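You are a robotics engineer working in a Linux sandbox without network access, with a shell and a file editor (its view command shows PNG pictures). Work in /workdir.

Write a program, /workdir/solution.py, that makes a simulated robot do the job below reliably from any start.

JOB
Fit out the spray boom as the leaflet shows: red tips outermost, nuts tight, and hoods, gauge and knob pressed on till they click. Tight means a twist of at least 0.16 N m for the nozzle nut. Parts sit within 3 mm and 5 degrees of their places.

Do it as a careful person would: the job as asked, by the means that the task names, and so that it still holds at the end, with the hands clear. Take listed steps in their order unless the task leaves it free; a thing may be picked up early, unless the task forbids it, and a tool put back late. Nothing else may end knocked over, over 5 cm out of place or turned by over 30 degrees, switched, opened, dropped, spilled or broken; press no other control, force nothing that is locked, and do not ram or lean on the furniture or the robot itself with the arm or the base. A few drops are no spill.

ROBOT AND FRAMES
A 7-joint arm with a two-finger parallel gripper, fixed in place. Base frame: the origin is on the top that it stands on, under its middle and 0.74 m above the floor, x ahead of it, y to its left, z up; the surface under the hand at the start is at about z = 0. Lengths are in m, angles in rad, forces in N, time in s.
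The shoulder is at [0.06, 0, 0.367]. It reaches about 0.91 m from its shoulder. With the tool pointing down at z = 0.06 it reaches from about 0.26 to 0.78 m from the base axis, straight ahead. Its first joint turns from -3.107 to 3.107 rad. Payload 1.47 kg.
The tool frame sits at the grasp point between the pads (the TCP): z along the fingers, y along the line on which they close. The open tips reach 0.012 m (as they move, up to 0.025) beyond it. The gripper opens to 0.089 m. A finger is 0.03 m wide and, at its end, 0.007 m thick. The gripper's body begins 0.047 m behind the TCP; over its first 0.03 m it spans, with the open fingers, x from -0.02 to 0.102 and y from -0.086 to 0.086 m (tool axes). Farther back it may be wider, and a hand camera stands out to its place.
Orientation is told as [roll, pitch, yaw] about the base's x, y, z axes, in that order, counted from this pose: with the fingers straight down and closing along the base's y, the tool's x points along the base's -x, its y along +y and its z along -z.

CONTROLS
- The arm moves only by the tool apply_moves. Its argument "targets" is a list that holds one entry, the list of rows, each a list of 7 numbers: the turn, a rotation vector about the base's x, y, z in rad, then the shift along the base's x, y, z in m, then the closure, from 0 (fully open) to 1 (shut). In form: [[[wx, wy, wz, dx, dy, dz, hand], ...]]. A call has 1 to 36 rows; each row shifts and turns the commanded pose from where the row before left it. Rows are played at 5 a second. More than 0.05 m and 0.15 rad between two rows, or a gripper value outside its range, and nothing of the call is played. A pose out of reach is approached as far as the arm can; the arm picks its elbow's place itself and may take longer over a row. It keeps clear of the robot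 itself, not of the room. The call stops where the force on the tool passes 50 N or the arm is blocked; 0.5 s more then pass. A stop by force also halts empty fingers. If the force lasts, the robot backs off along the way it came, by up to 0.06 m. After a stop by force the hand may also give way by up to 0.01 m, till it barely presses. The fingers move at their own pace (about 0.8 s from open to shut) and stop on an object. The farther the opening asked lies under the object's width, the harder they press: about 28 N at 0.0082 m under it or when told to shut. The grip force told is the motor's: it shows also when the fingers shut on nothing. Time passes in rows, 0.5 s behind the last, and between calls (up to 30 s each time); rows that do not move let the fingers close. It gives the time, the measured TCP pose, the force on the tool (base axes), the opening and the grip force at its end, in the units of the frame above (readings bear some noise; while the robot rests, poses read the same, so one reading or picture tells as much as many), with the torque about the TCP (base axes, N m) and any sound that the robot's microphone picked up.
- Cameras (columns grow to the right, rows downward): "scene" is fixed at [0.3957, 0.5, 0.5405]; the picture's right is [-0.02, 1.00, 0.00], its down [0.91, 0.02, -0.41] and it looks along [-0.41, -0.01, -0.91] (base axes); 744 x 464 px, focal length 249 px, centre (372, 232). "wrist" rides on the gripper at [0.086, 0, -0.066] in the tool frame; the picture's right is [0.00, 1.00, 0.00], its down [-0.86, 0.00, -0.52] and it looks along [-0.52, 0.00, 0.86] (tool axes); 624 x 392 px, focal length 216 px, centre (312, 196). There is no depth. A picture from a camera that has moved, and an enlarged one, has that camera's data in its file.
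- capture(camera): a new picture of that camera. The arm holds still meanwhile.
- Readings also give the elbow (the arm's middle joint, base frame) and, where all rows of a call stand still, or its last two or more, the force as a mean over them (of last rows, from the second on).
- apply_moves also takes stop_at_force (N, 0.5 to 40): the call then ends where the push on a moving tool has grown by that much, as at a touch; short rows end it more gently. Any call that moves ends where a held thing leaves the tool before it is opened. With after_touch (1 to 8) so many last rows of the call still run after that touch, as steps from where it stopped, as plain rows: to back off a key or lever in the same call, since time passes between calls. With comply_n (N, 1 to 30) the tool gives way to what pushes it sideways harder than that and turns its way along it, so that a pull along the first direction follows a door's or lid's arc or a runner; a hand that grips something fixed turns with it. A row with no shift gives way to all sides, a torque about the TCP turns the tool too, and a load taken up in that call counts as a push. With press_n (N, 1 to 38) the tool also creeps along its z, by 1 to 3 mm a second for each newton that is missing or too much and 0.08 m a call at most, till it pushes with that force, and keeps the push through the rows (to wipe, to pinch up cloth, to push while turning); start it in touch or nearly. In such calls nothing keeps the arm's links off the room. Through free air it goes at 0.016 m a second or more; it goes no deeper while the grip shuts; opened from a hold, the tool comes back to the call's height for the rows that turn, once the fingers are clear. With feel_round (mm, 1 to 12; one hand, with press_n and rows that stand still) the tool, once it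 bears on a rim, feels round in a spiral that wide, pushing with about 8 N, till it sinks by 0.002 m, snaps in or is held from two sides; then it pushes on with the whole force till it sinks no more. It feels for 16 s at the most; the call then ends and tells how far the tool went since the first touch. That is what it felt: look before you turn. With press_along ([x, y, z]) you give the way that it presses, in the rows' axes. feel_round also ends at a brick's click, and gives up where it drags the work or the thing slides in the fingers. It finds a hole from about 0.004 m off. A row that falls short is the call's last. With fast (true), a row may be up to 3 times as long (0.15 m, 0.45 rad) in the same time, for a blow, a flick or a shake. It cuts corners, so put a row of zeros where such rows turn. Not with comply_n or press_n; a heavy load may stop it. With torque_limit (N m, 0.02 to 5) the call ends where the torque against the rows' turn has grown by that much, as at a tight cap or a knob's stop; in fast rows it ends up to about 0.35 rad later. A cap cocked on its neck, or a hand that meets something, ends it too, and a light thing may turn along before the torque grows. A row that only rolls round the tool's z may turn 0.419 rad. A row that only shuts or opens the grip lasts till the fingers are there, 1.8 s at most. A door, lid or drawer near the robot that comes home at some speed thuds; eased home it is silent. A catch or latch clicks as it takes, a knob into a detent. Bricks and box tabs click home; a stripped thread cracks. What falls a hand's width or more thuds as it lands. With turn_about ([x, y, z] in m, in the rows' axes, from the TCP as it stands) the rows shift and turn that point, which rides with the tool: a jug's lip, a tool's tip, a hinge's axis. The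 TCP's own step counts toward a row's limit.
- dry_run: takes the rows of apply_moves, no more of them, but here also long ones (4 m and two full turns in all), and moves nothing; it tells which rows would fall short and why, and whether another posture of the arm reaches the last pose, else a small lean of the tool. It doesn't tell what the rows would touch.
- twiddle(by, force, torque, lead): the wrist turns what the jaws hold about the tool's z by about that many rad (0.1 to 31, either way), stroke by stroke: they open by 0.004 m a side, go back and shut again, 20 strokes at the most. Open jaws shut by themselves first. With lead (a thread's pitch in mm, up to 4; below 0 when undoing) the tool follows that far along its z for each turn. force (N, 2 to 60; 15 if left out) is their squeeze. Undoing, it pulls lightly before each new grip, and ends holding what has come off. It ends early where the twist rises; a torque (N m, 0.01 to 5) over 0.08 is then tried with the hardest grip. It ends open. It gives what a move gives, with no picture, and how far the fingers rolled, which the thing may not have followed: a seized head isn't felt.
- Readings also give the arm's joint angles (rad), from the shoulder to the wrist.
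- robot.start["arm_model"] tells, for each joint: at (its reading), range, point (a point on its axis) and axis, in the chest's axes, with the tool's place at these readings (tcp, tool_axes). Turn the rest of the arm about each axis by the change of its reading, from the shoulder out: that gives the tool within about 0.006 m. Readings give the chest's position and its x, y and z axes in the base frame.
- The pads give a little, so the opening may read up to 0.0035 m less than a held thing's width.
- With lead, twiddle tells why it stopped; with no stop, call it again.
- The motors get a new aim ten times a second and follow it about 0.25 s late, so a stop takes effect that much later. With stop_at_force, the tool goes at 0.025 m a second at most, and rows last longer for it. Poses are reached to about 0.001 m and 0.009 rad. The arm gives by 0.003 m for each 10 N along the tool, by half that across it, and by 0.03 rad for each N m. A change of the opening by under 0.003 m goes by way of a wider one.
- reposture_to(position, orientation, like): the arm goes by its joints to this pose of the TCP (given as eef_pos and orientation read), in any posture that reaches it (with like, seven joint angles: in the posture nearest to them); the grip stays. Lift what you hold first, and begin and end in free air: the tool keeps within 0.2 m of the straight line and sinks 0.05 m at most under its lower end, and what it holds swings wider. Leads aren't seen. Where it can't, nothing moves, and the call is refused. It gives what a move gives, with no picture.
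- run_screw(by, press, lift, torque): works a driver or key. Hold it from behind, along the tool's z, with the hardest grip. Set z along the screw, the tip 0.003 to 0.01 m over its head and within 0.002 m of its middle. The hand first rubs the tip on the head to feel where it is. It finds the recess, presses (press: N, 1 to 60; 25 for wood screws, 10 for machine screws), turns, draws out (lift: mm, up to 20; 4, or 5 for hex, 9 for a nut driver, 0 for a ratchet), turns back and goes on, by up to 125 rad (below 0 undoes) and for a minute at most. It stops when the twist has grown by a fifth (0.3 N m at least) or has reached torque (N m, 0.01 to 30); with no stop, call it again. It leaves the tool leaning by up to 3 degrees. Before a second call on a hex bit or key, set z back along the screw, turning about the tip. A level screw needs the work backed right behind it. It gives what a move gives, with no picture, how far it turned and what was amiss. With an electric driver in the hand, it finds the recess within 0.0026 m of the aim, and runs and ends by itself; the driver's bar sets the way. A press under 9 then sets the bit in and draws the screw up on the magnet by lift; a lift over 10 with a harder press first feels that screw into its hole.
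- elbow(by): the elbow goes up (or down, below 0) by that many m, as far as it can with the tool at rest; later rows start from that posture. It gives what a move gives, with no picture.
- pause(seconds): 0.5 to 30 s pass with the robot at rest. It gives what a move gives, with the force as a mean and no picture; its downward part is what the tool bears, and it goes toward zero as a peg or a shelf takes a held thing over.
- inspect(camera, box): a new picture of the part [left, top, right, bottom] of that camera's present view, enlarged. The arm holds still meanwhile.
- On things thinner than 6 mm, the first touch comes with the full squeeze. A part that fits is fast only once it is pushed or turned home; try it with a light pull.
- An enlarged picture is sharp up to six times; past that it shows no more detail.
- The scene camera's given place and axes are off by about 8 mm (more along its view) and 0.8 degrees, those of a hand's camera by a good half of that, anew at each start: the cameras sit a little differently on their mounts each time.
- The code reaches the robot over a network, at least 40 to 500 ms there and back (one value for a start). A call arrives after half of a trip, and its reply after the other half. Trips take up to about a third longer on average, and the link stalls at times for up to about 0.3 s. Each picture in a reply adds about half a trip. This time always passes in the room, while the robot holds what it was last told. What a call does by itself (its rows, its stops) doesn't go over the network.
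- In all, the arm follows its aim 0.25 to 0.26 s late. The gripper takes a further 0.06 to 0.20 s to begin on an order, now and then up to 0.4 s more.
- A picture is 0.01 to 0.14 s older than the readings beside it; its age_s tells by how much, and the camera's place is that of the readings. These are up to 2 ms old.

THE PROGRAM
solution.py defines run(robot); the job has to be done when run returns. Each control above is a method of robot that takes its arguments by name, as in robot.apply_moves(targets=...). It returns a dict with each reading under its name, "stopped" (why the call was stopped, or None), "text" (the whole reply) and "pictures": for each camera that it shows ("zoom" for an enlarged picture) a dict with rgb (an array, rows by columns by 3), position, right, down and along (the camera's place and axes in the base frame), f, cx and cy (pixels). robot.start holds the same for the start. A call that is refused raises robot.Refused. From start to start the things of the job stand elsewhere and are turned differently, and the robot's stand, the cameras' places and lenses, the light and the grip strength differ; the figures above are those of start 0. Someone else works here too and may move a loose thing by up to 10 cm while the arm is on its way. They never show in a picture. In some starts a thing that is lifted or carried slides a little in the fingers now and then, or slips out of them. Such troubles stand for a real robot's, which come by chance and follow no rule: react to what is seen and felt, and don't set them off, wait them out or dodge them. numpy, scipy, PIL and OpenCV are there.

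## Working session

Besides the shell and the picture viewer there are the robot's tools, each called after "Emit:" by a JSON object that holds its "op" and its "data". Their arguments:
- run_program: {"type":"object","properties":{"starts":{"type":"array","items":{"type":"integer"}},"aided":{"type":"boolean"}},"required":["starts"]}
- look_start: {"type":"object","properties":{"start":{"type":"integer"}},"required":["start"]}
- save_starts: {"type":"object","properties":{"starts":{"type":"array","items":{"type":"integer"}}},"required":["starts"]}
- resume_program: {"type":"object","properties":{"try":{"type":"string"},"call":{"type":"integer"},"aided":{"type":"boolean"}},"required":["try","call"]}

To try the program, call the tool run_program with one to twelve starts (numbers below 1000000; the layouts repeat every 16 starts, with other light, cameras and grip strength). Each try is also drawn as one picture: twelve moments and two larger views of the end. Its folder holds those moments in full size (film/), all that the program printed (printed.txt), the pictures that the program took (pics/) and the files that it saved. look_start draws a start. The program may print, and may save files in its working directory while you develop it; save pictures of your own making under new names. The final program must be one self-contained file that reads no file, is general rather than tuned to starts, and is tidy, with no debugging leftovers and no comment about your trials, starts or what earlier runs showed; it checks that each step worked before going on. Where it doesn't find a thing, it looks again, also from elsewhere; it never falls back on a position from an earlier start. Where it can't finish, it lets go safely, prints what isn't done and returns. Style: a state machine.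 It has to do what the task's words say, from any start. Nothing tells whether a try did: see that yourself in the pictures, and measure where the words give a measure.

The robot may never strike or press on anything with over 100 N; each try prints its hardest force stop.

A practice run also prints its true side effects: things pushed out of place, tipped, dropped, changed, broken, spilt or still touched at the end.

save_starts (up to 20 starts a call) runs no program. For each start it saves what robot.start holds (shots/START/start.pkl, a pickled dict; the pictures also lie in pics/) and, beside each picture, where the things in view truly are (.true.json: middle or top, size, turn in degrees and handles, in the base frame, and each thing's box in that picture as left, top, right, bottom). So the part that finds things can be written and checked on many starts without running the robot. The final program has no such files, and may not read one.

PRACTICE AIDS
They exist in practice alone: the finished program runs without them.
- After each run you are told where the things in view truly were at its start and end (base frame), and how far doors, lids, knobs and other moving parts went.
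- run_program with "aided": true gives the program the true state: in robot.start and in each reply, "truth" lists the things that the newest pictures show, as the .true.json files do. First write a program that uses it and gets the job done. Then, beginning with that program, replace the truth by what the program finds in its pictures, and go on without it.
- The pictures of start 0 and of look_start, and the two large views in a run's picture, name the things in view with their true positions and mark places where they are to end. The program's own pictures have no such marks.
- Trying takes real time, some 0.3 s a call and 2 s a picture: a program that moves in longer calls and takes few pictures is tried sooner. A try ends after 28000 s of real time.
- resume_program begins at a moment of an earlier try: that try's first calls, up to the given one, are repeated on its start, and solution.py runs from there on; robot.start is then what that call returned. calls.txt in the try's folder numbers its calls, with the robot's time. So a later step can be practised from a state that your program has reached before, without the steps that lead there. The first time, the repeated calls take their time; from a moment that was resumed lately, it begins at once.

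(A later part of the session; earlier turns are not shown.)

```bash
cd /workdir && cat src/a_head.py src/b_world.py src/d_eye.py src/e_find.py
```

```text
"""Fit out the spray boom: strainers, tips, nuts, hoods, gauge and knob, in the leaflet's order.

The hand camera is calibrated on the holes of the parts rack, the bench is surveyed, and each part
then runs through a state machine: choose, examine, pick, carry, fit, check.
"""
from dataclasses import dataclass, field, replace
from functools import cache, partial
from heapq import heappop, heappush
from itertools import compress, islice, product

import cv2
import numpy as np
from scipy.optimize import least_squares
from scipy.spatial.transform import Rotation as Rot

MM = 0.001
UP = np.array([0.0, 0.0, 1.0])
TOOL_DOWN = np.diag([-1.0, 1.0, -1.0])


# ---------------------------------------------------------------- geometry

def unit(v):
    return v / np.linalg.norm(v, axis=-1, keepdims=True)


def wrap(angle):
    return (angle + np.pi) % (2 * np.pi) - np.pi


def level(bearing):
    return np.array([np.cos(bearing), np.sin(bearing), 0.0])


def turn(axis, angle):
    return Rot.from_rotvec(np.asarray(axis, float) * angle).as_matrix()


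def angle_between(a, b):
    return np.arccos(np.clip(a @ b, -1, 1))


def across(axis):
    """Two unit vectors square to the axis and to each other; the first is level."""
    first = np.cross(UP, axis)
    first = unit(first) if np.linalg.norm(first) > 1e-6 else np.array([1.0, 0.0, 0.0])
    return first, np.cross(axis, first)


def tool_axes(orientation):
    return Rot.from_euler("xyz", orientation).as_matrix() @ TOOL_DOWN


def orientation_of(axes):
    """Roll, pitch and yaw for a tool's axes."""
    R = axes @ TOOL_DOWN
    yaw = np.arctan2(R[1, 0], R[0, 0])
    R = turn(UP, -yaw) @ R
    return [float(np.arctan2(-R[1, 2], R[1, 1])), float(np.arctan2(-R[2, 0], R[0, 0])), float(yaw)]


@dataclass
class Pose:
    """A frame: its origin and its axes as columns."""
    p: np.ndarray
    R: np.ndarray

    @staticmethod
    def on_table(x, y, yaw):
        return Pose(np.array([x, y, 0.0]), turn(UP, yaw))

    @property
    def yaw(self):
        return np.arctan2(self.R[1, 0], self.R[0, 0])

    def out(self, points):
        return np.asarray(points) @ self.R.T + self.p

    def into(self, points):
        return (np.asarray(points) - self.p) @ self.R

    def shifted(self, by):
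        return Pose(self.p + by, self.R)


def boxes(*rows):
    """Boxes from rows of x0, x1, y0, y1, z0, z1 in mm, as an array [box, low or high, axis]."""
    return np.sort(np.array(rows, float).reshape(-1, 3, 2), axis=2).transpose(0, 2, 1) * MM


def box_corners(box):
    return np.array([[x, y, z] for x in box[:, 0] for y in box[:, 1] for z in box[:, 2]])


def box_distance(points, solid):
    """Signed distance of each point from the nearest of the boxes."""
    gap = np.maximum(solid[:, 0] - points[:, None], points[:, None] - solid[:, 1])
    return (np.linalg.norm(np.maximum(gap, 0), axis=2) + np.minimum(gap.max(2), 0)).min(1)


def boxes_hide(eye, points, solid, margin):
    """For each point, whether its line to the eye passes through one of the boxes."""
    slowness = 1 / (points - eye + 1e-12)
    hidden = np.zeros(len(points), bool)
    for low, high in solid:
        first, second = (low - margin - eye) * slowness, (high + margin - eye) * slowness
        hidden |= np.minimum(first, second).max(1).clip(min=0) < np.maximum(first, second).min(1).clip(max=1)
    return hidden


def box_skin(box, pitch):
    """Points on the faces of a box."""
    ticks = [np.linspace(a, b, int(np.ceil((b - a) / pitch)) + 1) for a, b in box.T]
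    grid = np.stack(np.meshgrid(*ticks), -1).reshape(-1, 3)
    return grid[(np.isclose(grid, box[0]) | np.isclose(grid, box[1])).any(1)]


# ---------------------------------------------------------------- the things of the job

class Shape:
    """A round thing, given in mm. Heights run along its axis from its foot.

    sections: cone sections, each as foot height, foot radius, top height, top radius
    rims: circles that show as edges, each as height, radius
    coats: cone sections with their tones: 1 for the thing's colour, -1 for dark, 0 for anything
    roughness: how far its true edges may lie from these
    """
    colour = "white"

    def __init__(self, sections, rims, coats=None, roughness=0.3):
        self.sections, self.rims, self.roughness = np.array(sections) * MM, np.array(rims) * MM, roughness * MM
        coats = dict.fromkeys(sections, 1) if coats is None else coats
        self.coats = [(np.reshape(section, (2, 2)) * MM, tone) for section, tone in coats.items()]
        self.rings = self.sections.reshape(-1, 2)
        self.height, self.radius = self.rings.max(0)
        self.span = np.hypot(self.height / 2, self.radius)

    def resting_height(self, tilt):
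        """Height of its middle over a flat surface that it touches."""
        along, radius = self.rings.T
        return np.max(radius * abs(np.sin(tilt)) - (along - self.height / 2) * np.cos(tilt))


class Kind(Shape):
    """A kind of part, fitted by "push", "screw" or "snap".

    bands: where it can be gripped, each as two heights and the diameter; only the first serves for fitting
    rim, home: its foot's height over the table when it catches on its seat's rim, and when it is fitted
    tilts: the tilts in degrees at which it lies on a flat surface
    touch: the push in N that it may need to find its way over the rim
    """

    def __init__(self, name, colour, count, fitting, bands, rim, home, tilts, touch=2.5, **shape):
        super().__init__(**shape)
        self.name, self.colour, self.count, self.fitting, self.tilts = name, colour, count, fitting, np.radians(tilts)
        self.bands, self.rim, self.home, self.touch = np.array(bands) * MM, rim * MM, home * MM, touch


TIP = dict(bands=[(7.7, 16.8, 12)], rim=72, home=66.7, tilts=[104, 42],
           sections=[(0, 3, 5.4, 3.2), (5.4, 8, 7.4, 8), (7.4, 6, 16.8, 6), (16.8, 6, 20, 4.15)],
           rims=[(0, 3), (5.4, 8), (7.4, 8), (20, 4.15), (20, 1.8)])
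RED_TIP = Kind("red tip", "red", 2, "push", **TIP)
BLUE_TIP = Kind("blue tip", "blue", 2, "push", **TIP)
STRAINER = Kind("strainer", "white", 4, "push", bands=[(20.2, 25, 16), (1, 18, 11.2)], rim=67, home=47, tilts=[84],
                sections=[(0, 4.9, 0.5, 5.6), (0.5, 5.6, 20.4, 5.6), (20.4, 8.25, 24.3, 8.25), (24.3, 8.25, 25, 7)],
                rims=[(0.5, 5.6), (3, 5.6), (20.4, 8.25), (24.3, 8.25), (24.05, 3.6)],
                coats={(0.3, 5.6, 3, 5.6): 1, (3, 5.6, 20.4, 5.6): 0, (20.4, 8.2, 24.5, 8.2): 1, (24, 3.6, 24, 3.6): -1})
NUT = Kind("nut", "yellow", 4, "screw", bands=[(2, 20, 28)], rim=67, home=57.5, tilts=[90], roughness=0.45,
           sections=[(0, 13.1, 0.5, 13.8), (0.5, 13.8, 19.8, 13.8), (19.8, 13.8, 21, 12)],
           rims=[(0, 10.4), (0.5, 13.8), (19.8, 13.8), (20.3, 6.25)])
HOOD = Kind("hood", "green", 4, "snap", bands=[(40, 49.7, 56), (0, 12, 38)], rim=51, home=43,
            tilts=[77], roughness=0.45,
            sections=[(0, 18.8, 12, 19), (12, 19, 40, 27.9), (40, 27.9, 49.7, 27.9)],
            rims=[(0, 15.8), (0, 18.8), (49.7, 27.9), (49.7, 25.6)])
GAUGE = Kind("gauge", "white", 1, "snap", bands=[(20, 35, 41.6)], rim=56.5, home=46,
             tilts=[49, 90], touch=4, roughness=0.45,
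             sections=[(0, 4.6, 10, 4.6), (10, 7.5, 18.9, 7.5), (18.9, 20.6, 36, 21)],
             rims=[(0, 4.6), (18.9, 20.6), (35.7, 21), (36.1, 18.7), (36.1, 1.3)],
             coats={(0, 4.6, 10, 4.6): -1, (10, 7.5, 18.9, 7.5): -1, (18.9, 20.6, 34, 21): -1, (34, 21, 36, 21): 0})
KNOB = Kind("knob", "red", 1, "snap", bands=[(12, 20, 36.5), (0, 12, 17)], rim=64.5, home=55,
            tilts=[47, 90], touch=7, roughness=0.7,
            sections=[(0, 8.5, 12, 8.5), (12, 18.2, 20, 18.2)],
            rims=[(0, 4.6), (0, 8.5), (12, 18.2), (20, 18.2), (20.6, 3.9)])
KINDS = (STRAINER, RED_TIP, BLUE_TIP, NUT, HOOD, GAUGE, KNOB)

# The posts that take the parts; their feet are at the same height.
POST_FOOT = 0.041
SPIGOT = Shape([(0, 15.55, 10, 15.55), (10, 9.9, 24, 9.9), (24, 9.9, 26, 9)], [(26, 9), (26, 6.8), (8, 15.6)], {})
SOCKET = Shape([(0, 9.4, 15.4, 9.4)], [(15.2, 9.4), (14.9, 4.9)], {})
SPINDLE = Shape([(0, 9, 13.7, 9), (13.7, 4, 23, 3.8)], [(22.5, 3.85), (13.7, 4), (13.7, 9)], {})

# The boom's frame: origin on the table under the tee, x along the branch, y along the pipe.
NOZZLES = (-210, -70, 70, 210)
SEATS = {**{f"nozzle {n + 1}": (SPIGOT, 0, y) for n, y in enumerate(NOZZLES)},
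         "tee": (SOCKET, 0, 0), "tap": (SPINDLE, 80, 0)}
RACK_HOLES = np.array([[-115, 52 * n, 12.7] for n in range(-4, 5)]) * MM
RACK_BORES = np.array([7.8] * 4 + [10.3] + [12.3] * 4) * MM
PLANK_TOP = 0.012
PLANKS = boxes((-133, -97, -235, 235, 0, 12), (-36, 36, -260, 260, 0, 12), (36, 160, -30, 30, 0, 12),
               *[(36, 80, 225 * s, 260 * s, 0, 12) for s in (-1, 1)])
STOPS = boxes((-31, -17, -14, 14, 12, 30), (145, 160, -20, 20, 12, 34),
              *[(-28, 70, 240 * s, 255 * s, 12, 45) for s in (-1, 1)],
              *[(17 * r, 31 * r, 192 * s, 228 * s, 12, 30) for r in (-1, 1) for s in (-1, 1)])
PIPE = boxes((-10, 10, -240, 240, 12, 37), *[(-18, 18, y - 18, y + 18, 12, 41) for y in NOZZLES])
BRASS = boxes((-15, 15, -15, 15, 12, 44), (15, 145, -8, 8, 12, 36), (62, 98, -14, 14, 12, 42))
WOOD, METAL = np.concatenate([PLANKS, STOPS]), np.concatenate([PIPE, BRASS])
TABLE = boxes((-435, 440, -690, 690, -100, 100))
BACK_WALL = boxes((450, 600, -900, 900, 0, 1200))
LEAFLET_ZONE = boxes((160, 400, -400, 400, 0, 140), (230, 400, -400, 400, 0, 270))

# The leaflet's frame: origin at the middle of its lower edge, x backward, y along that edge.
LEAFLET_LEAN = np.radians(25)
LEAFLET_SHEET = boxes((0, 60, -214, 214, 0, 294))
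LEAFLET_PROP = boxes((60, 190, -214, 214, 0, 130), (120, 190, -214, 214, 0, 250))

# The robot's own stand, in the base frame: plate, pedestal, mast and the arm's foot.
STAND = boxes((-150, 137, -128, 217, 69, 101),
              *[(-x, x, -y, y, 0, 70) for x, y in ((107, 40), (98, 72), (72, 98), (40, 107))],
              (-145, -70, 130, 205, 100, 1200), (-5, 125, -65, 65, 100, 115), (8, 112, -52, 52, 100, 300))


@dataclass(eq=False)
class Part:
    kind: Shape
    middle: np.ndarray
    axis: np.ndarray = field(default_factory=UP.copy)
    seat: str = None        # where it has been fitted
    measured: bool = False  # whether its pose comes from close pictures
    failures: int = 0

    def become(self, other, measured=True):
        self.kind, self.middle, self.axis, self.measured = other.kind, other.middle, other.axis, measured

    def out_of(self, frame):
        return Part(self.kind, frame.out(self.middle), frame.R @ self.axis)

    @property
    def tilt(self):
        return angle_between(self.axis, UP)

    @property
    def top(self):
        return self.at(self.kind.height)[2]

    def shifted(self, by):
        return Part(self.kind, self.middle + by, self.axis)

    def at(self, height):
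        return self.middle + (height - self.kind.height / 2) * self.axis

    def distance(self, points):
        return round_distance(points, self.at(0), self.axis, self.kind.sections)

    def skin(self):
        return ring_points(self.at(0), self.axis, self.kind.rings).reshape(-1, 3)


def ring_points(foot, axis, rings, count=16):
    """Points on circles round an axis, as [circle, point, xyz]."""
    angles = np.linspace(0, 2 * np.pi, count, endpoint=False)[:, None]
    first, second = across(axis)
    circle = np.cos(angles) * first + np.sin(angles) * second
    return foot + rings[:, :1, None] * axis + rings[:, 1:, None] * circle


def round_distance(points, foot, axis, sections):
    """Signed distance of each point from a stack of cone sections."""
    height = ((points - foot) @ axis)[:, None]
    out = np.linalg.norm(points - foot - height * axis, axis=1, keepdims=True)
    z0, r0, z1, r1 = sections.T
    radial = out - (r0 + (r1 - r0) * np.clip((height - z0) / (z1 - z0), 0, 1))
    axial = np.maximum(z0 - height, height - z1)
    return (np.hypot(np.maximum(radial, 0), np.maximum(axial, 0)) + np.minimum(np.maximum(radial, axial), 0)).min(1)


class Bench:
    """What is known to stand on the table."""

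    def __init__(self):
        self.boom = None
        self.leaflet = None
        self.parts = []

    def place_boom(self, frame):
        self.boom = frame
        self.parts = self.loose() + [Part(post, frame.out([x * MM, y * MM, POST_FOOT + post.height / 2]), seat=name)
                                     for name, (post, x, y) in SEATS.items()]

    def stack(self, seat):
        """A seat's post and the parts on it, in the order of their fitting."""
        return [p for p in self.parts if p.seat == seat]

    def seat(self, name, height=0.0):
        return np.array([*self.stack(name)[0].middle[:2], height])

    def shift_seat(self, name, by):
        for part in self.stack(name):
            part.middle = part.middle + by * [1, 1, 0]

    def loose(self, kind=None):
        return [p for p in self.parts if p.seat is None and kind in (None, p.kind)]

    def drop_doubles(self, part):
        """Strike out the loose parts that were thought to be where this one is."""
        for other in self.loose():
            if other is not part and np.linalg.norm(other.middle - part.middle) < 0.8 * part.kind.radius:
                self.parts.remove(other)

    def sheet(self):
        return Pose(self.leaflet.p, self.leaflet.R @ turn([0, 1, 0], LEAFLET_LEAN))

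    def blocks(self, wood=True):
        """The angular things, as pairs of a frame and boxes in it."""
        blocks = [(Pose(np.zeros(3), np.eye(3)), STAND)]
        if self.boom:
            blocks.append((self.boom, np.concatenate([METAL, BACK_WALL] + [WOOD] * wood)))
            blocks += ([(self.sheet(), LEAFLET_SHEET), (self.leaflet, LEAFLET_PROP)] if self.leaflet
                       else [(self.boom, LEAFLET_ZONE)])
        return blocks

    def distance(self, points, without=(), horizon=0.06):
        """Distance of each point from the nearest thing on the table, up to the horizon."""
        nearest = np.full(len(points), horizon)
        for frame, solid in self.blocks():
            inside = frame.into(points)
            near = solid[((solid[:, 0] < inside.max(0) + horizon) & (solid[:, 1] > inside.min(0) - horizon)).all(1)]
            if len(near):
                nearest = np.minimum(nearest, box_distance(inside, near))
        low, high = points.min(0), points.max(0)
        for part in self.parts:
            if part not in without and np.maximum(low - part.middle, part.middle - high).max() < horizon + part.kind.span:
                nearest = np.minimum(nearest, part.distance(points))
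        return nearest

    def hides(self, eye, points, without=(), margin=0.0, wood=True):
        """For each point, whether something stands between it and the eye."""
        hidden = np.zeros(len(points), bool)
        for frame, solid in self.blocks(wood):
            hidden |= boxes_hide(frame.into(eye), frame.into(points), solid, margin)
        rays, lengths = unit(points - eye), np.linalg.norm(points - eye, axis=1)
< truncated lines 341-353 >
...   def highest_floor(self, part):
        """The greatest height at which a loose part may be borne where it is."""
        heights = np.arange(0.0, 0.051, 0.006)
        column = self.boom.into(part.middle * [1, 1, 0] + np.outer(heights - 5 * MM, UP))
        widened = np.concatenate([WOOD, METAL]) + np.outer([-1, 1], [1, 1, 0]) * (part.kind.span + 0.01)
        return heights[box_distance(column, widened) < 0].max(initial=0)


# ---------------------------------------------------------------- pictures

def camera_of(picture):
    axes = np.stack([picture["right"], picture["down"], picture["along"]], 1)
    return Pose(np.array(picture["position"], float), Rot.from_matrix(axes).as_matrix())


class View:
    """A picture with its camera; the mount's error (shift and turn, in the camera's axes) is allowed for."""

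    def __init__(self, picture, told, mount_error=np.zeros(6), tool=None, gap=OPEN_GAP):
        self.told, self.tool, self.gap = told, tool, gap
        DEBUG_VIEW(self, picture)
        self.rgb = np.asarray(picture["rgb"])
        self.f = picture["f"]
        self.centre = np.array([picture["cx"], picture["cy"]]) - 0.5
        self.size = np.array(self.rgb.shape[1::-1])
        self.correct(mount_error)

    def correct(self, mount_error):
        self.camera = Pose(self.told.out(mount_error[:3]), self.told.R @ Rot.from_rotvec(mount_error[3:]).as_matrix())

    def pixels(self, points):
        seen = self.camera.into(points)
        return seen[..., :2] / np.maximum(seen[..., 2:], 0.002) * self.f + self.centre

    def shows(self, points, border=2):
        pixels = self.pixels(points)
        return ((pixels >= border) & (pixels <= self.size - 1 - border)).all(-1)

    def rays(self, pixels):
        flat = (np.asarray(pixels) - self.centre) / self.f
        return unit(np.concatenate([flat, np.ones_like(flat[..., :1])], -1)) @ self.camera.R.T

    def at_height(self, pixels, height):
        rays = self.rays(pixels)
        return self.camera.p + rays * (height - self.camera.p[2]) / np.minimum(rays[..., 2:], -0.01)

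    def behind_hand(self, points, margin):
        hand = np.concatenate([finger_boxes(self.gap), HAND_BODY[:1]])
        return boxes_hide(self.tool.into(self.camera.p), self.tool.into(points), hand, margin)

    def logs(self, blur):
        return np.log(cv2.GaussianBlur(self.rgb.astype(np.float32), (0, 0), blur) + 10)

    def sample(self, image, points, outside=0.0):
        """The image's values at a two-dimensional array of points."""
        return cv2.remap(image, self.pixels(points).astype(np.float32), None, cv2.INTER_LINEAR, borderValue=outside)


class Eye:
    """The hand camera."""

    def __init__(self, robot, arm):
        self.robot, self.arm = robot, arm
        self.whole = robot.start["pictures"]["wrist"]
        told = camera_of(self.whole)
        self.mount = Pose(arm.pose.into(told.p), arm.pose.R.T @ told.R)
        self.mount_error = np.zeros(6)

    def tool_for(self, camera):
        axes = camera.R @ self.mount.R.T
        return Pose(camera.p - axes @ self.mount.p, axes)

    def view_of(self, picture):
        """The camera's pose is taken from the tool's, so that what is seen agrees with where the fingers go."""
        tool = self.arm.pose
        return View(picture, Pose(tool.out(self.mount.p), tool.R @ self.mount.R), self.mount_error, tool, self.arm.gap)

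    def look(self):
        return self.view_of(self.robot.capture(camera="wrist")["pictures"]["wrist"])

    def look_at(self, point, radius):
        """An enlarged picture of what lies within the radius of a point."""
        seen = self.mount.into(self.arm.pose.into(point))
        half = np.array([self.whole["cx"], self.whole["cy"]])
        depth = max(seen[2], 0.03)
        share = np.clip(self.whole["f"] * radius * np.linalg.norm(seen) / depth ** 2 / half[1], 1 / 6, 1)
        if share > 0.8:
            return self.look()
        middle = np.clip(half + self.whole["f"] * seen[:2] / depth, share * half, (2 - share) * half)
        box = np.round([*(middle - share * half), *(middle + share * half)]).astype(int).tolist()
        return self.view_of(self.robot.inspect(camera="wrist", box=box)["pictures"]["zoom"])


def table_grid(middle, half, pitch, height):
    ticks = np.arange(-round(half / pitch), round(half / pitch) + 1) * pitch
    x, y = np.meshgrid(middle[0] + ticks, middle[1] + ticks, indexing="ij")
    return np.stack([x, y, np.full_like(x, height)], -1)


def find_cradle(view, middle, half, yaws, pitch):
    """Match the wooden cradle and rack to a picture. Gives the boom's frame and how clear the match is."""
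    logs = view.logs(0.8)
    wood = np.clip(logs[..., 0] - logs[..., 1], 0, 0.6)
    grid = table_grid(middle, half + 0.3, pitch, 0.015)
    plan = view.sample(wood, grid, outside=float(np.median(wood)))
    patch = table_grid((0, 0), 0.31, pitch, 0.0119)

    def mean(image, where):
        return cv2.filter2D(image, -1, (where / where.sum()).reshape(patch.shape[:2]).astype(np.float32))

    best, frame = -np.inf, None
    for yaw in yaws:
        points = Pose.on_table(0, 0, yaw).into(patch.reshape(-1, 3))
        plank, pipe = box_distance(points, PLANKS), box_distance(points, PIPE)
        on, off = (plank < 0.001) & (pipe > 0.012), (plank > 0.004) & (plank < 0.04)
        spread = sum(mean(plan ** 2, where) - mean(plan, where) ** 2 for where in (on, off))
        match = (mean(plan, on) - mean(plan, off)) / np.sqrt(spread + 0.01)
        if match.max() > best:
            best, frame = match.max(), Pose.on_table(*grid.reshape(-1, 3)[match.argmax(), :2], yaw)
    return frame, best


def find_hole(view, expected, bore, search, pitch=0.0003):
    """The middle of a dark round hole in a level surface near the expected point, or None."""
    grid = table_grid(expected, bore / 2 + search, pitch, expected[2])
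    if not view.shows(grid[::len(grid) - 1, ::len(grid) - 1]).all():
        return None
    red = view.sample(view.rgb[..., 0].astype(np.float32), grid)
    around = np.percentile(red, 70)
    dark = np.clip((0.75 * around - red) / (0.45 * around + 1), 0, 1)
    count, labels, stats, _ = cv2.connectedComponentsWithStats((dark > 0).astype(np.uint8))
    for n in range(1, count):
        left, top, width, height = stats[n, :4]
        weight = dark * (labels == n)
        diameter = 2 * pitch * np.sqrt(weight.sum() / np.pi)
        whole = min(left, top) > 0 and max(left + width, top + height) < len(grid)
        if whole and abs(np.log(width / height)) < 0.22 and -0.0028 < diameter - bore < 0.0012:
            return np.tensordot(weight, grid, 2) / weight.sum()
    return None


def calibrate(views, boom, mount_error):
    """Fit the camera's mount and the rack's place to the rack's holes as several views show them.

    Gives the mount's error, the boom's frame and how many of the views agree with them.
    """
    x = np.r_[mount_error, boom.p[:2], np.arctan2(boom.R[1, 0], boom.R[0, 0])]
    for search, softness in ((0.012, 0.5), (0.005, 0.12)):
        sightings = []
        for view in views:
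            view.correct(x[:6])
            holes = enumerate(zip(Pose.on_table(*x[6:]).out(RACK_HOLES), RACK_BORES))
            found = {n: find_hole(view, hole, bore, search) for n, (hole, bore) in holes
                     if unit(view.camera.p - hole)[2] > 0.55}
            found = {n: view.pixels(hole) for n, hole in found.items() if hole is not None}
            if found:
                sightings.append((view, list(found), np.array(list(found.values()))))

        def misses(x):
            holes = Pose.on_table(*x[6:]).out(RACK_HOLES)
            for view, _, _ in sightings:
                view.correct(x[:6])
            return [(view.pixels(holes[numbers]) - pixels).ravel() for view, numbers, pixels in sightings]

        x = least_squares(lambda x: np.concatenate(misses(x) + [12 * x[:6]]), x,
                          loss="cauchy" if softness < 0.2 else "soft_l1", f_scale=softness, x_scale=MM).x
    agreeing = sum(len(miss) >= 6 and np.median(abs(miss)) < 0.25 for miss in misses(x))
    DEBUG("calibrate", (x * 1000).round(2), [(len(m) // 2, round(float(np.median(abs(m))), 2)) for m in misses(x)])
    for view in views:
        view.correct(x[:6])
    return x[:6], Pose.on_table(*x[6:]), agreeing


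# ---------------------------------------------------------------- finding things by their colour

SHOWING = {"white": [STRAINER, GAUGE], "red": [RED_TIP, KNOB], "blue": [BLUE_TIP], "yellow": [NUT], "green": [HOOD],
           "black": [GAUGE]}


def table_colour(views, bench):
    """The table's colour, as logarithms; it serves as the white balance."""
    cells = bench.boom.out(table_grid((-0.1, 0.2), 0.3, 0.015, 0))
    return np.median(np.concatenate([view.sample(view.logs(2), cells)[view.shows(cells)] for view in views]), 0)


def colour_mask(view, colour, table):
    """Which pixels have one of the parts' colours."""
    logs = view.logs(0.7) - table.astype(np.float32)
    redder, yellower = logs[..., 0] - logs[..., 1], logs[..., 1] - logs[..., 2]
    return {"red": (redder - 0.5 * np.maximum(yellower, 0) > 0.33) & (logs[..., 0] > -1.3),
            "blue": (redder + yellower < -0.65) & (yellower < -0.3),
            "green": (0.5 * yellower - redder > 0.2) & (redder < -0.1) & (yellower > -0.08),
            "yellow": yellower - 2 * abs(redder - 0.07) > 0.25,
            "white": (redder + yellower < -0.1) & (logs[..., 2] > 0.05),
            "black": (redder + yellower < -0.05) & (redder > -0.15) & (logs[..., 0] < -0.55)}[colour]


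def bright_spots(view):
    blue = view.rgb[..., 2]
    around = cv2.medianBlur(np.maximum(blue, int(0.85 * np.percentile(blue, 60))), 91)
    return view.logs(0.7)[..., 2] - np.log(around + 10.0) > 0.17


def find_leaflet(views, bench):
    """The leaflet's frame, from the white sheet's lower edge and the lower part of its sides."""
    along, up = np.linspace(-0.2, 0.2, 21), np.linspace(0.01, 0.13, 10)
    edge = np.array([(0, y, 0) for y in along] + [(0, side * 0.21, z) for z in up for side in (-1, 1)])
    inward = np.array([(0, 0, 1)] * len(along) + [(0, -side, 0) for _ in up for side in (-1, 1)])
    lean = turn([0, 1, 0], LEAFLET_LEAN)
    whites = [view.logs(1) @ np.float32([-1, 0, 2]) for view in views]
    best = np.array([0.2, 0.0, 0.0])
    for steps, counts, width in (([0.007, 0.012, 0.04], [12, 22, 8], 0.012), ([0.002, 0.003, 0.01], [5, 5, 5], 0.004)):
        ticks = [middle + step * np.arange(-count, count + 1) for middle, step, count in zip(best, steps, counts)]
        guesses = np.stack(np.meshgrid(*ticks), -1).reshape(-1, 3)
        axes = Rot.from_rotvec(guesses[:, 2:] * UP).as_matrix() @ lean
        inside, outside = (bench.boom.out((edge + side * inward) @ axes.transpose(0, 2, 1) + guesses[:, None] * [1, 1, 0])
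                           for side in (width, -width))
        steps_seen, seen = 0, 0.5
        for view, white in zip(views, whites):
            shown = view.shows(inside) & view.shows(outside)
            steps_seen += shown * np.clip((view.sample(white, inside) - view.sample(white, outside)) / 0.2, -1, 1)
            seen += shown
        scores = (steps_seen / seen).mean(1)
        best = guesses[scores.argmax()]
    DEBUG("leaflet", best, scores.max())
    return Pose(bench.boom.out([*best[:2], 0]), bench.boom.R @ turn(UP, best[2])) if scores.max() > 0.3 else None


def paint(view, part, coats):
    """A picture of a part's tones, the farther coats first."""
    rise = (view.camera.p - part.at(0)) @ part.axis
    picture = np.zeros(view.rgb.shape[:2], np.float32)
    for rings, tone in sorted(coats, key=lambda coat: -abs(coat[0][:, 0].mean() - rise)):
        pixels = view.pixels(ring_points(part.at(0), part.axis, rings, 32).reshape(-1, 3)).clip(-2000, 2000)
        cv2.fillConvexPoly(picture, cv2.convexHull((16 * pixels).astype(np.int32)), tone, shift=4)
    return picture


def silhouette(view, part):
    """The pixels that a part covers."""
    return paint(view, part, [(rings, 1) for rings in part.kind.rings.reshape(-1, 2, 2)]) > 0


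def find_parts(view, bench, table):
    """The loose parts that a picture shows from above, roughly placed."""
    def on_open_table(mask):
        points = view.at_height(np.argwhere(mask)[:, ::-1], 0.002)
        hidden = view.behind_hand(points, 2 * MM) | bench.hides(view.camera.p, points, bench.loose(), 5 * MM, wood=False)
        mask[mask] = bench.on_table(points) & ~hidden
        return mask

    def stands_out(blob):
        around = on_open_table(cv2.dilate(blob, np.ones((15, 15))) > cv2.dilate(blob, np.ones((7, 7))))
        blue = view.rgb[..., 2]
        return around.any() and np.percentile(blue[blob > 0], 80) > 1.15 * np.percentile(blue[around], 93)

    found = []
    for colour, kinds in SHOWING.items():
        mask = colour_mask(view, colour, table) & (colour != "white" or bright_spots(view))
        mask = on_open_table(mask).astype(np.uint8)
        mask = cv2.morphologyEx(mask, cv2.MORPH_CLOSE, np.ones((3, 3)))
        for contour in cv2.findContours(mask, cv2.RETR_EXTERNAL, cv2.CHAIN_APPROX_SIMPLE)[0]:
            if cv2.contourArea(contour) > 6:
                blob = cv2.drawContours(np.zeros_like(mask), [contour], 0, 1, cv2.FILLED)
                if colour != "white" or stands_out(blob):
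                    found += parts_in_blob(view, np.argwhere(blob)[:, ::-1], kinds)
    return [part for part in found if not any(is_spot_on(part, other, view.camera.p) for other in found)]


def is_spot_on(part, other, eye):
    """Whether a seeming part is only a glint on another, or a patch within a larger one."""
    offset = other.middle - part.middle
    glint = part.kind is STRAINER and other.kind is not STRAINER and np.linalg.norm(offset) < other.kind.span + 2 * MM
    within = np.linalg.norm(np.cross(offset, unit(part.middle - eye))) < 0.8 * other.kind.radius
    return glint or (within and part.kind.span < other.kind.span)


def parts_in_blob(view, pixels, kinds):
    """Tell from a patch of colour how many parts it is, and whether the small or the large kind."""
    ray = view.at_height(pixels.mean(0), 0.02) - view.camera.p
    area = len(pixels) * (ray @ view.camera.R[:, 2]) ** 3 / np.linalg.norm(ray) / view.f ** 2
    kind = kinds[-1] if area > 480 * MM ** 2 else kinds[0]
    height = kind.height * (0.95 if kind.colour == "white" else 0.55)

    def part_at(pixels):
        return Part(kind, view.at_height(pixels.mean(0), height) + (kind.height / 2 - height) * UP)

    share = len(pixels) / max(silhouette(view, part_at(pixels)).sum(), 1)
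    cut_off = pixels.min() == 0 or (pixels == view.size - 1).any()
    if unit(ray)[2] > -0.62 or cut_off or not (0.1 if kind is STRAINER else 0.25) < share < 3.5:
        return []
    longest = np.linalg.eigh(np.cov(pixels.T))[1][:, 1]
    return [part_at(piece) for piece in np.array_split(pixels[np.argsort(pixels @ longest)], max(1, int(share + 0.35)))]
```

```bash
cd /workdir && cat src/h_scout.py; cat dev/t46.py; cat dev/lib.py; cat dev/clean.sh dev/mk.sh; ls runs | tail -50
```

```text
# ---------------------------------------------------------------- looking round

GOOD_FIT = 0.66
FAIR_FIT = 0.48
FAINT_FIT = 0.38    # enough for a part that the fingers half cover
RESTING = freedom(3, 0.01, 1e-4)    # on a level surface
SEATED = freedom(0.5, 2, 0.01)
ANYHOW = freedom(3, 2, 0.15)
ALL_TILTS = np.radians(np.arange(0, 181, 20))


class Scout:
    """Moves the camera about and keeps the knowledge of the bench up to date."""

    def __init__(self, eye, pilot, bench):
        self.eye, self.pilot, self.bench = eye, pilot, bench
        self.views = []
        self.table = None

    def look_from(self, place, target, roll=None):
        """A list with the picture from a place given in the boom's frame; empty if it is out of reach."""
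        boom = self.bench.boom
        return [self.eye.look()] if self.pilot.point_camera(boom.out(place), boom.out(target), roll) else []

    def overviews(self, scene):
        yield View(scene, camera_of(scene))
        for bearing in (0, 0.9, -0.9, 1.8, -1.8):
            if self.pilot.point_camera(0.42 * level(bearing) + 0.46 * UP, 0.36 * level(bearing)):
                yield self.eye.look()

    def find_boom(self, scene):
        """Guess the cradle's place from an overview, and confirm it from straight above."""
        for overview in self.overviews(scene):
            guess, _ = find_cradle(overview, (0.1, 0), 0.6, np.radians(np.arange(0, 360, 5)), 0.008)
            self.bench.place_boom(guess)
            for view in self.look_from([-0.02, 0.04, 0.4], [-0.02, 0.04, 0]):
                frame, clearness = find_cradle(view, guess.p, 0.07, guess.yaw + np.radians(np.arange(-6, 7)), 0.003)
                DEBUG("cradle", frame.p, frame.yaw, clearness)
                if clearness > 0.6:
                    self.bench.place_boom(frame)
                    self.views = [view]
                    return True
            self.bench.boom, self.bench.parts = None, []
        return False

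    def calibrate(self):
        """Fit the camera's mount to all views so far; gives the number of views that agree."""
        self.eye.mount_error, frame, agreeing = calibrate(self.views, self.bench.boom, self.eye.mount_error)
        self.bench.place_boom(frame)
        return agreeing

    def plainly_shown(self, view, points, without=()):
        """Which points a picture shows steeply from above, with nothing in front of them."""
        return (view.shows(points, 20) & (unit(view.camera.p - points)[:, 2] > 0.75) & ~view.behind_hand(points, 8 * MM)
                & ~self.bench.hides(view.camera.p, points, without))

    def take_stock(self, view):
        """Bring the list of loose parts up to date with a picture."""
        unmatched = self.bench.loose()
        for seen in find_parts(view, self.bench, self.table):
            sight = unit(seen.middle - view.camera.p)
            misses = {known: np.linalg.norm(np.cross(known.middle - seen.middle, sight))
                      for known in self.bench.loose() if known.kind.colour == seen.kind.colour}
            known = min(misses, key=misses.get, default=None)
            if known is None or misses[known] > max(known.kind.span, seen.kind.span) + 5 * MM:
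                self.bench.parts.append(seen)
                continue
            unmatched = [part for part in unmatched if part is not known]
            plain = self.plainly_shown(view, seen.skin() + 2 * MM * UP, [known]).mean() > 0.9
            if (plain or seen.kind.span > known.kind.span) and (not known.measured or misses[known] > 0.6 * known.kind.span):
                known.become(seen, measured=False)
        for part in unmatched:
            if self.plainly_shown(view, part.skin() + 2 * MM * UP, [part]).all() and not part.measured:
                self.bench.parts.remove(part)

    def search(self, near, enough, height=0.33, seen_already=()):
        """Look over the table, outward from a place, till enough(distance of the nearest unseen spot) holds."""
        bench = self.bench
        cells = bench.boom.out(table_grid((0, 0), 0.68, 0.02, 0.02).reshape(-1, 3))
        cells = cells[bench.on_table(cells) & (bench.distance(cells, bench.loose()) > 0.006)
                      & (np.linalg.norm(cells, axis=1) < 0.9) & (unit(cells)[:, 0] > -0.5)]
        for view in seen_already:
            self.take_stock(view)
            cells = cells[~self.plainly_shown(view, cells, bench.loose())]
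        while len(cells) and not enough(np.linalg.norm(cells - near, axis=1).min()):
            first = cells[np.linalg.norm(cells - near, axis=1).argmin()]
            around = cells[np.linalg.norm(cells - first, axis=1) < 0.45 * height]
            target = around[np.linalg.norm(around - around.mean(0), axis=1).argmin()]
            if self.pilot.watch(Part(RED_TIP, target), height, (0, 0.35, 0.6)):
                view = self.eye.look()
                self.take_stock(view)
                self.views.append(view)
                cells = cells[~self.plainly_shown(view, cells, bench.loose())]
            cells = cells[np.linalg.norm(cells - target, axis=1) > 0.05]
            DEBUG("search", bench.boom.into(target), len(cells), [len(bench.loose(k)) for k in KINDS])

    def edges_of(self, part):
        return Edges(self.eye.look_at(part.middle, part.kind.span + 0.015), self.bench, part)

    def from_two_sides(self, part, first=()):
        """Close pictures of a part from above and from aside; the first may be there already."""
        edges = list(first)
        for slants in ((0, 0.3, 0.55), (0.6, 0.8, 0.4))[len(edges):]:
            if self.pilot.watch(part, 0.21, slants, [e.view.camera.p for e in edges]):
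                edges.append(self.edges_of(part))
        if not edges:
            raise Unable("no place to look from")
        return edges

    def best_fit(self, edges, *search):
        """The best fitting guess and its score, which is lowered where the part's colour is missing."""
        fit, score = measure(edges, *search)
        coloured = [colour_mask(e.view, fit.kind.colour, self.table)[paint(e.view, fit, fit.kind.coats) > 0] for e in edges]
        score *= min(1, 4 * max((pixels.mean() for pixels in coloured if len(pixels)), default=1))
        DEBUG("fit", getattr(fit.kind, "name", "post"), len(edges), fit.middle, score, DEBUG_TRUTH(fit))
        DEBUG_KEEP("fit", fit, edges, score)
        return fit, score

    def likeliest(self, edges, searches):
        """Go through searches till one fits well. A later one has more ways to fit by chance, so it has to fit better."""
        found = []
        for search in searches:
            found.append(self.best_fit(edges, *search))
            if found[-1][1] > GOOD_FIT:
                break
        return found[np.argmax([score - 0.035 * rank for rank, (_, score) in enumerate(found)])]

    def loose_searches(self, part):
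        """A loose part stands, lies or leans; or else it is the other kind of that colour."""
        floor = self.bench.highest_floor(part)
        for kind in sorted((kind for kind in KINDS if kind.colour == part.kind.colour), key=lambda kind: kind is not part.kind):
            for tilts in ([0, np.pi], kind.tilts):
                yield resting_guesses(kind, part.middle, tilts), RESTING, 0.014, (0, PLANK_TOP) if floor else (0,)
            yield resting_guesses(kind, part.middle, ALL_TILTS), ANYHOW, 0.014, np.arange(0, floor + 0.003, 0.002), 8

    def seat_searches(self, part):
        """A part on its seat is in line with it, or perched."""
        kind, place = part.kind, self.bench.seat(part.seat)
        lifts = np.arange(kind.home, 0.083, 0.0015)
        yield resting_guesses(kind, place, [0]), freedom(1, 3, 0.01), 0.002, lifts
        yield resting_guesses(kind, place, ALL_TILTS[:4]), ANYHOW, 0.008, lifts, 8

    def study(self, part):
        """Measure how a loose part stands or lies; tells whether it is there."""
        if not self.pilot.watch(part, 0.21, (0, 0.3, 0.55, 0.8)):
            return False
        self.take_stock(self.eye.look())
        if part not in self.bench.parts:
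            return False
        fit, score = self.likeliest(self.from_two_sides(part, [self.edges_of(part)]), self.loose_searches(part))
        if score > FAIR_FIT:
            part.become(fit, measured=fit.kind is part.kind)
            self.bench.drop_doubles(part)
        return score > FAIR_FIT

    def study_on_seat(self, part):
        """Measure how a part sits or is perched on its seat; tells whether it is there."""
        fit, score = self.likeliest(self.from_two_sides(part), self.seat_searches(part))
        if score > FAIR_FIT:
            part.become(fit)
        return score > FAIR_FIT

    def confirm(self, part, leeway, lifts=(0,), least=FAIR_FIT):
        """Measure a part anew from where the camera is; tells whether it is as thought."""
        fit, score = self.best_fit([self.edges_of(part)], [part], leeway, 0.002, lifts)
        if score > least:
            part.become(fit)
        return score > least

    def measure_seats(self, seats):
        """Correct the places of those seats that are in doubt, by the uppermost thing on each."""
        for seat in seats:
            post, top = self.bench.stack(seat)[0], self.bench.stack(seat)[-1]
            if not post.measured:
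                fit, score = self.best_fit(self.from_two_sides(top), [top], RESTING, 0.002)
                DEBUG("seat", seat, (fit.middle - top.middle) * 1000)
                post.measured = score > FAIR_FIT
                self.bench.shift_seat(seat, post.measured * (fit.middle - top.middle))
from lib import *
import lib
lib.SHOWING={"black":[GAUGE]}
tiles=[]; tot=0
for d in sorted(glob.glob('runs/025_*')+glob.glob('runs/01[78]_*')):
    try: r=Run(d)
    except Exception as e: continue
    k=0
    for n,p in r.pic.items():
        if n<len(r.P) and 'wrist' in r.P[n]:
            v=r.view(n); tot+=1
            B=r.bench(max(p[0],r.of('map')[0][0]))
            for q in find_parts(v,B,r.table):
                k+=1
                if k<4: tiles.append(draw(v,[q],160,f"{d[-3:]} {n}",2.5))
    print(d[5:],k,end='; ')
print(tot,len(tiles)); sheet(tiles[:48],8)
import sys,glob,json,pickle,os,time
sys.path.insert(0,'/workdir/dev')
from pio import load,save
_src=sorted(glob.glob('/workdir/src/*.py'))
for _f in [_src[0],'/workdir/dev/dbg.py']+_src[1:]:
    exec(compile(open(_f).read(),_f,'exec'),globals())
def start(n): return pickle.load(open(f'/workdir/shots/{n}/start.pkl','rb'))
def yaw_of(f): return np.arctan2(f.R[1,0],f.R[0,0])
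NAMES={'gauze strainer':STRAINER,'red spray tip':RED_TIP,'blue spray tip':BLUE_TIP,'nozzle nut':NUT,'drift hood':HOOD,'pressure gauge':GAUGE}
def truth(n):
    out=[]
    for d in os.listdir('/workdir/shots'):
        if int(d)%16!=n%16: continue
        for f in glob.glob(f'/workdir/shots/{d}/pics/*.true.json'):
            for t in json.load(open(f))['things']:
                k=NAMES.get(t['name'],KNOB if 'knob' in t['name'] else None)
                if k and not any(p.kind is k and np.linalg.norm(p.middle-t['centre'])<.004 for p in out):
                    p=Part(k,np.array(t['centre'])); p.t=t; out.append(p)
    return out
class Fake:
    Refused=KeyError
    def __init__(s,n): s.start=start(n)
_e=Eye(Fake(0),Arm(Fake(0)))
def view(f,me,gap=OPEN_GAP):
    _e.mount_error=me; v=_e.view_of(load(f)); v.gap=gap; return v
def survey(d):
    c=np.load(d+'/cal.npy'); return [view(f,c[:6]) for f in sorted(glob.glob(d+'/pics/*wrist.png'))],Pose.on_table(*c[6:]),c[:6]
SURVEYS={int(x[:-8].split('start')[1]):x[:-8] for x in sorted(glob.glob('/workdir/runs/01[01]_*/cal.npy'))}
def draw(v,parts,size=300,text='',zoom=1.35):
    p=parts[0]; c=v.pixels(p.middle); h=zoom*p.kind.span*v.f/v.camera.into(p.middle)[2]; k=size/2/h
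    im=cv2.warpAffine(v.rgb,np.array([[k,0,size/2-k*c[0]],[0,k,size/2-k*c[1]]]),(size,size),flags=cv2.INTER_CUBIC)
    im=(255*(im/255.)**.75).astype('u1')
    for p,col in zip(parts,[(255,0,255),(0,255,255)]):
        for u in (v.pixels(outline(p,v.camera.p)[0])-c)*k+size/2: cv2.circle(im,tuple((u*16).round().astype(int).tolist()),10,col,-1,cv2.LINE_AA,4)
    cv2.putText(im,text,(2,13),0,.45,(0,0,0),3); cv2.putText(im,text,(2,13),0,.45,(255,255,0)); return im
def sheet(tiles,cols=6,f='v/a.png'):
    tiles=tiles+[tiles[0]*0]*(-len(tiles)%cols); save(f,np.vstack([np.hstack(tiles[i:i+cols]) for i in range(0,len(tiles),cols)]))
def unplain(x):
    if isinstance(x,list): return [unplain(y) for y in x]
    if isinstance(x,dict):
        if 'kind' in x: return Part(globals()[x['kind']],x['middle'],x['axis'],x['seat'])
        if 'R' in x: return Pose(x['p'],x['R'])
        if 'boom' in x:
            b=Bench(); b.boom,b.leaflet,b.parts=unplain(x['boom']),unplain(x['leaflet']),unplain(x['parts']); return b
    return x
def keep(d):
    out=[]
    with open(d+'/keep.pkl','rb') as f:
        while True:
            try: out.append(unplain(list(pickle.load(f))))
            except EOFError: return out
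def pics(d): return [None]+sorted([f for f in glob.glob(d+'/pics/*.png') if '/000_' not in f],key=lambda f:int(os.path.basename(f).split('_')[0]))
def kname(k): return [n for n,v in globals().items() if v is k][0]

def view(f,me,gap=OPEN_GAP):
    p=load(f); c=camera_of(p); return View(p,c,me,_e.tool_for(c),gap)
class Run:
    def __init__(s,d):
        s.d=d; s.K=keep(d); s.P=pics(d); s.pic={k[2]:k for k in s.K if k[1]=='pic'}
        m=[k for k in s.K if k[1]=='map'][0]; s.B,s.me,s.table=m[2:5]
    def view(s,n):
        k=s.pic[n]; v=View(load(s.P[n]),k[3],s.me,k[4],k[5]); t=k[6] or []
        v.truth=t.get('things',[]) if isinstance(t,dict) else t; v.n=n; v.call=k[0]; return v
    def of(s,tag): return [k for k in s.K if k[1]==tag]
    def bench(s,call): return [k for k in s.K if k[1] in('map','state') and k[0]<=call][-1][2]
def job(n,B):
    n=[m for m in (n,n%16) if os.path.exists(f'/workdir/shots/{m}')][0]
    j=Job(Fake(n)); j.bench.__dict__.update(B.__dict__)
    for p in j.bench.parts: p.measured=True
    return j
#!/bin/bash
cd /workdir; cat src/[a-z]_*.py | sed -e 's/ as DEBUG_why//' -e 's/DEBUG_edges := //' | grep -v DEBUG > solution.py
python -m py_compile solution.py && python dev/names.py && python dev/smoke.py; wc -l solution.py; awk 'length>130' solution.py | wc -l
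#!/bin/bash
# usage: mk.sh [extra.py]  -> debug build
cd /workdir; cat src/a_head.py dev/dbg.py src/[b-z]_*.py $1 > solution.py; python -m py_compile solution.py
python dev/names.py
python dev/smoke.py
017_start99
018_start118
018_start120
018_start121
018_start122
019_start121
020_start121
021_start121
022_start121
023_start118
023_start121
024_start122
024_start128
024_start130
024_start131
024_start134
024_start135
024_start140
024_start141
025_start128
025_start130
025_start131
025_start134
025_start135
025_start140
026_start195
026_start196
026_start197
026_start200
026_start201
026_start202
027_start208
027_start210
027_start211
027_start215
027_start220
027_start221
028_start0
029_start1000
029_start1001
029_start1002
029_start1003
029_start1004
029_start1005
029_start1006
029_start1007
029_start1008
029_start1009
029_start1010
029_start1011
```

```bash
cd /workdir && export OMP_NUM_THREADS=1 OPENBLAS_NUM_THREADS=1; grep -n DEBUG src/*.py | cut -c1-170; cat runs/029_start1008/printed.txt; ls runs/029_start1008 runs/029_start1008/pics | head -30
```

```text
src/c_arm.py:191:        except self.robot.Refused as DEBUG_why:
src/c_arm.py:192:            DEBUG("refused", self.joints, joints, DEBUG_why)
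src/c_arm.py:194:        DEBUG_SWING(joints, self.joints)
src/c_arm.py:216:        DEBUG("screw", self.reply["fingers rolled"], self.pose.p)
src/d_eye.py:15:        DEBUG_VIEW(self, picture)
src/d_eye.py:162:    DEBUG("calibrate", (x * 1000).round(2), [(len(m) // 2, round(float(np.median(abs(m))), 2)) for m in misses(x)])
src/e_find.py:54:    DEBUG("leaflet", best, scores.max())
src/h_scout.py:40:                DEBUG("cradle", frame.p, frame.yaw, clearness)
src/h_scout.py:97:            DEBUG("search", bench.boom.into(target), len(cells), [len(bench.loose(k)) for k in KINDS])
src/h_scout.py:117:        DEBUG("fit", getattr(fit.kind, "name", "post"), len(edges), fit.middle, score, DEBUG_TRUTH(fit))
src/h_scout.py:118:        DEBUG_KEEP("fit", fit, edges, score)
src/h_scout.py:178:                DEBUG("seat", seat, (fit.middle - top.middle) * 1000)
src/i_plan.py:218:            DEBUG("plan", kind.name, least)
src/j_job.py:37:            DEBUG("==", state.__name__)
src/j_job.py:41:                DEBUG("TROUBLE", repr(trouble), self.arm.pose.p, self.arm.gap)
src/j_job.py:99:        DEBUG_KEEP("map", bench, self.eye.mount_error, scout.table)
src/j_job.py:106:        DEBUG_STATE(self)
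src/j_job.py:114:        DEBUG("STEP", self.kind.name, self.open_seats(self.kind), self.attempts)
src/j_job.py:149:        DEBUG_PRINT("forget", part.kind.name, part.middle.round(3))
src/j_job.py:175:        DEBUG_PLAN(self)
src/j_job.py:187:            DEBUG_PRINT("changed", part.kind.name, part.measured)
src/j_job.py:197:        DEBUG("pick miss", (arm.pose.p - stance.pose.p) * 1000)
src/j_job.py:199:        DEBUG("gap", arm.gap, hold.width, (arm.pose.p - stance.pose.p) * 1000)
src/j_job.py:222:        fit, score = fit_in_hand(DEBUG_edges := self.scout.edges_of(held), held)
src/j_job.py:223:        DEBUG_HELD(self, held)
src/j_job.py:224:        DEBUG_KEEP("held", fit, [DEBUG_edges], score, held)
src/j_job.py:225:        DEBUG("in hand", (fit.at(0) - held.at(0)) @ tool.R * 1000, score, DEBUG_TRUTH(fit))
src/j_job.py:238:            DEBUG("foot", height, arm.pose.out(foot)[2], (arm.pose.p - self.stance.pose.p)[:2] * 1000, arm.reply["force"])
src/j_job.py:250:                DEBUG_NUDGE(kind, nudge)
src/j_job.py:274:        DEBUG("judge", offset * 1000, np.degrees(self.part.tilt))
src/j_job.py:290:        DEBUG_PRINT("not seated", self.kind.name)
src/j_job.py:333:        DEBUG("proud", proud * 1000, arm.reply["force"])
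src/j_job.py:390:    robot = DEBUG_ROBOT(robot)
Not done: blue tip on nozzle 2, nut on nozzle 1, nut on nozzle 2, nut on nozzle 3, nut on nozzle 4, hood on nozzle 1, hood on nozzle 2, hood on nozzle 3, hood on nozzle 4, gauge on tee, knob on tap
runs/029_start1008:
calls.txt
film
film.png
pics
printed.txt
solution.py

runs/029_start1008/pics:
000_scene.json
000_scene.png
000_wrist.json
000_wrist.png
005_wrist.json
005_wrist.png
009_wrist.json
009_wrist.png
013_wrist.json
013_wrist.png
020_wrist.json
020_wrist.png
027_wrist.json
027_wrist.png
031_wrist.json
031_wrist.png
034_wrist.json
034_wrist.png
038_wrist.json
038_wrist.png
041_wrist.json
```

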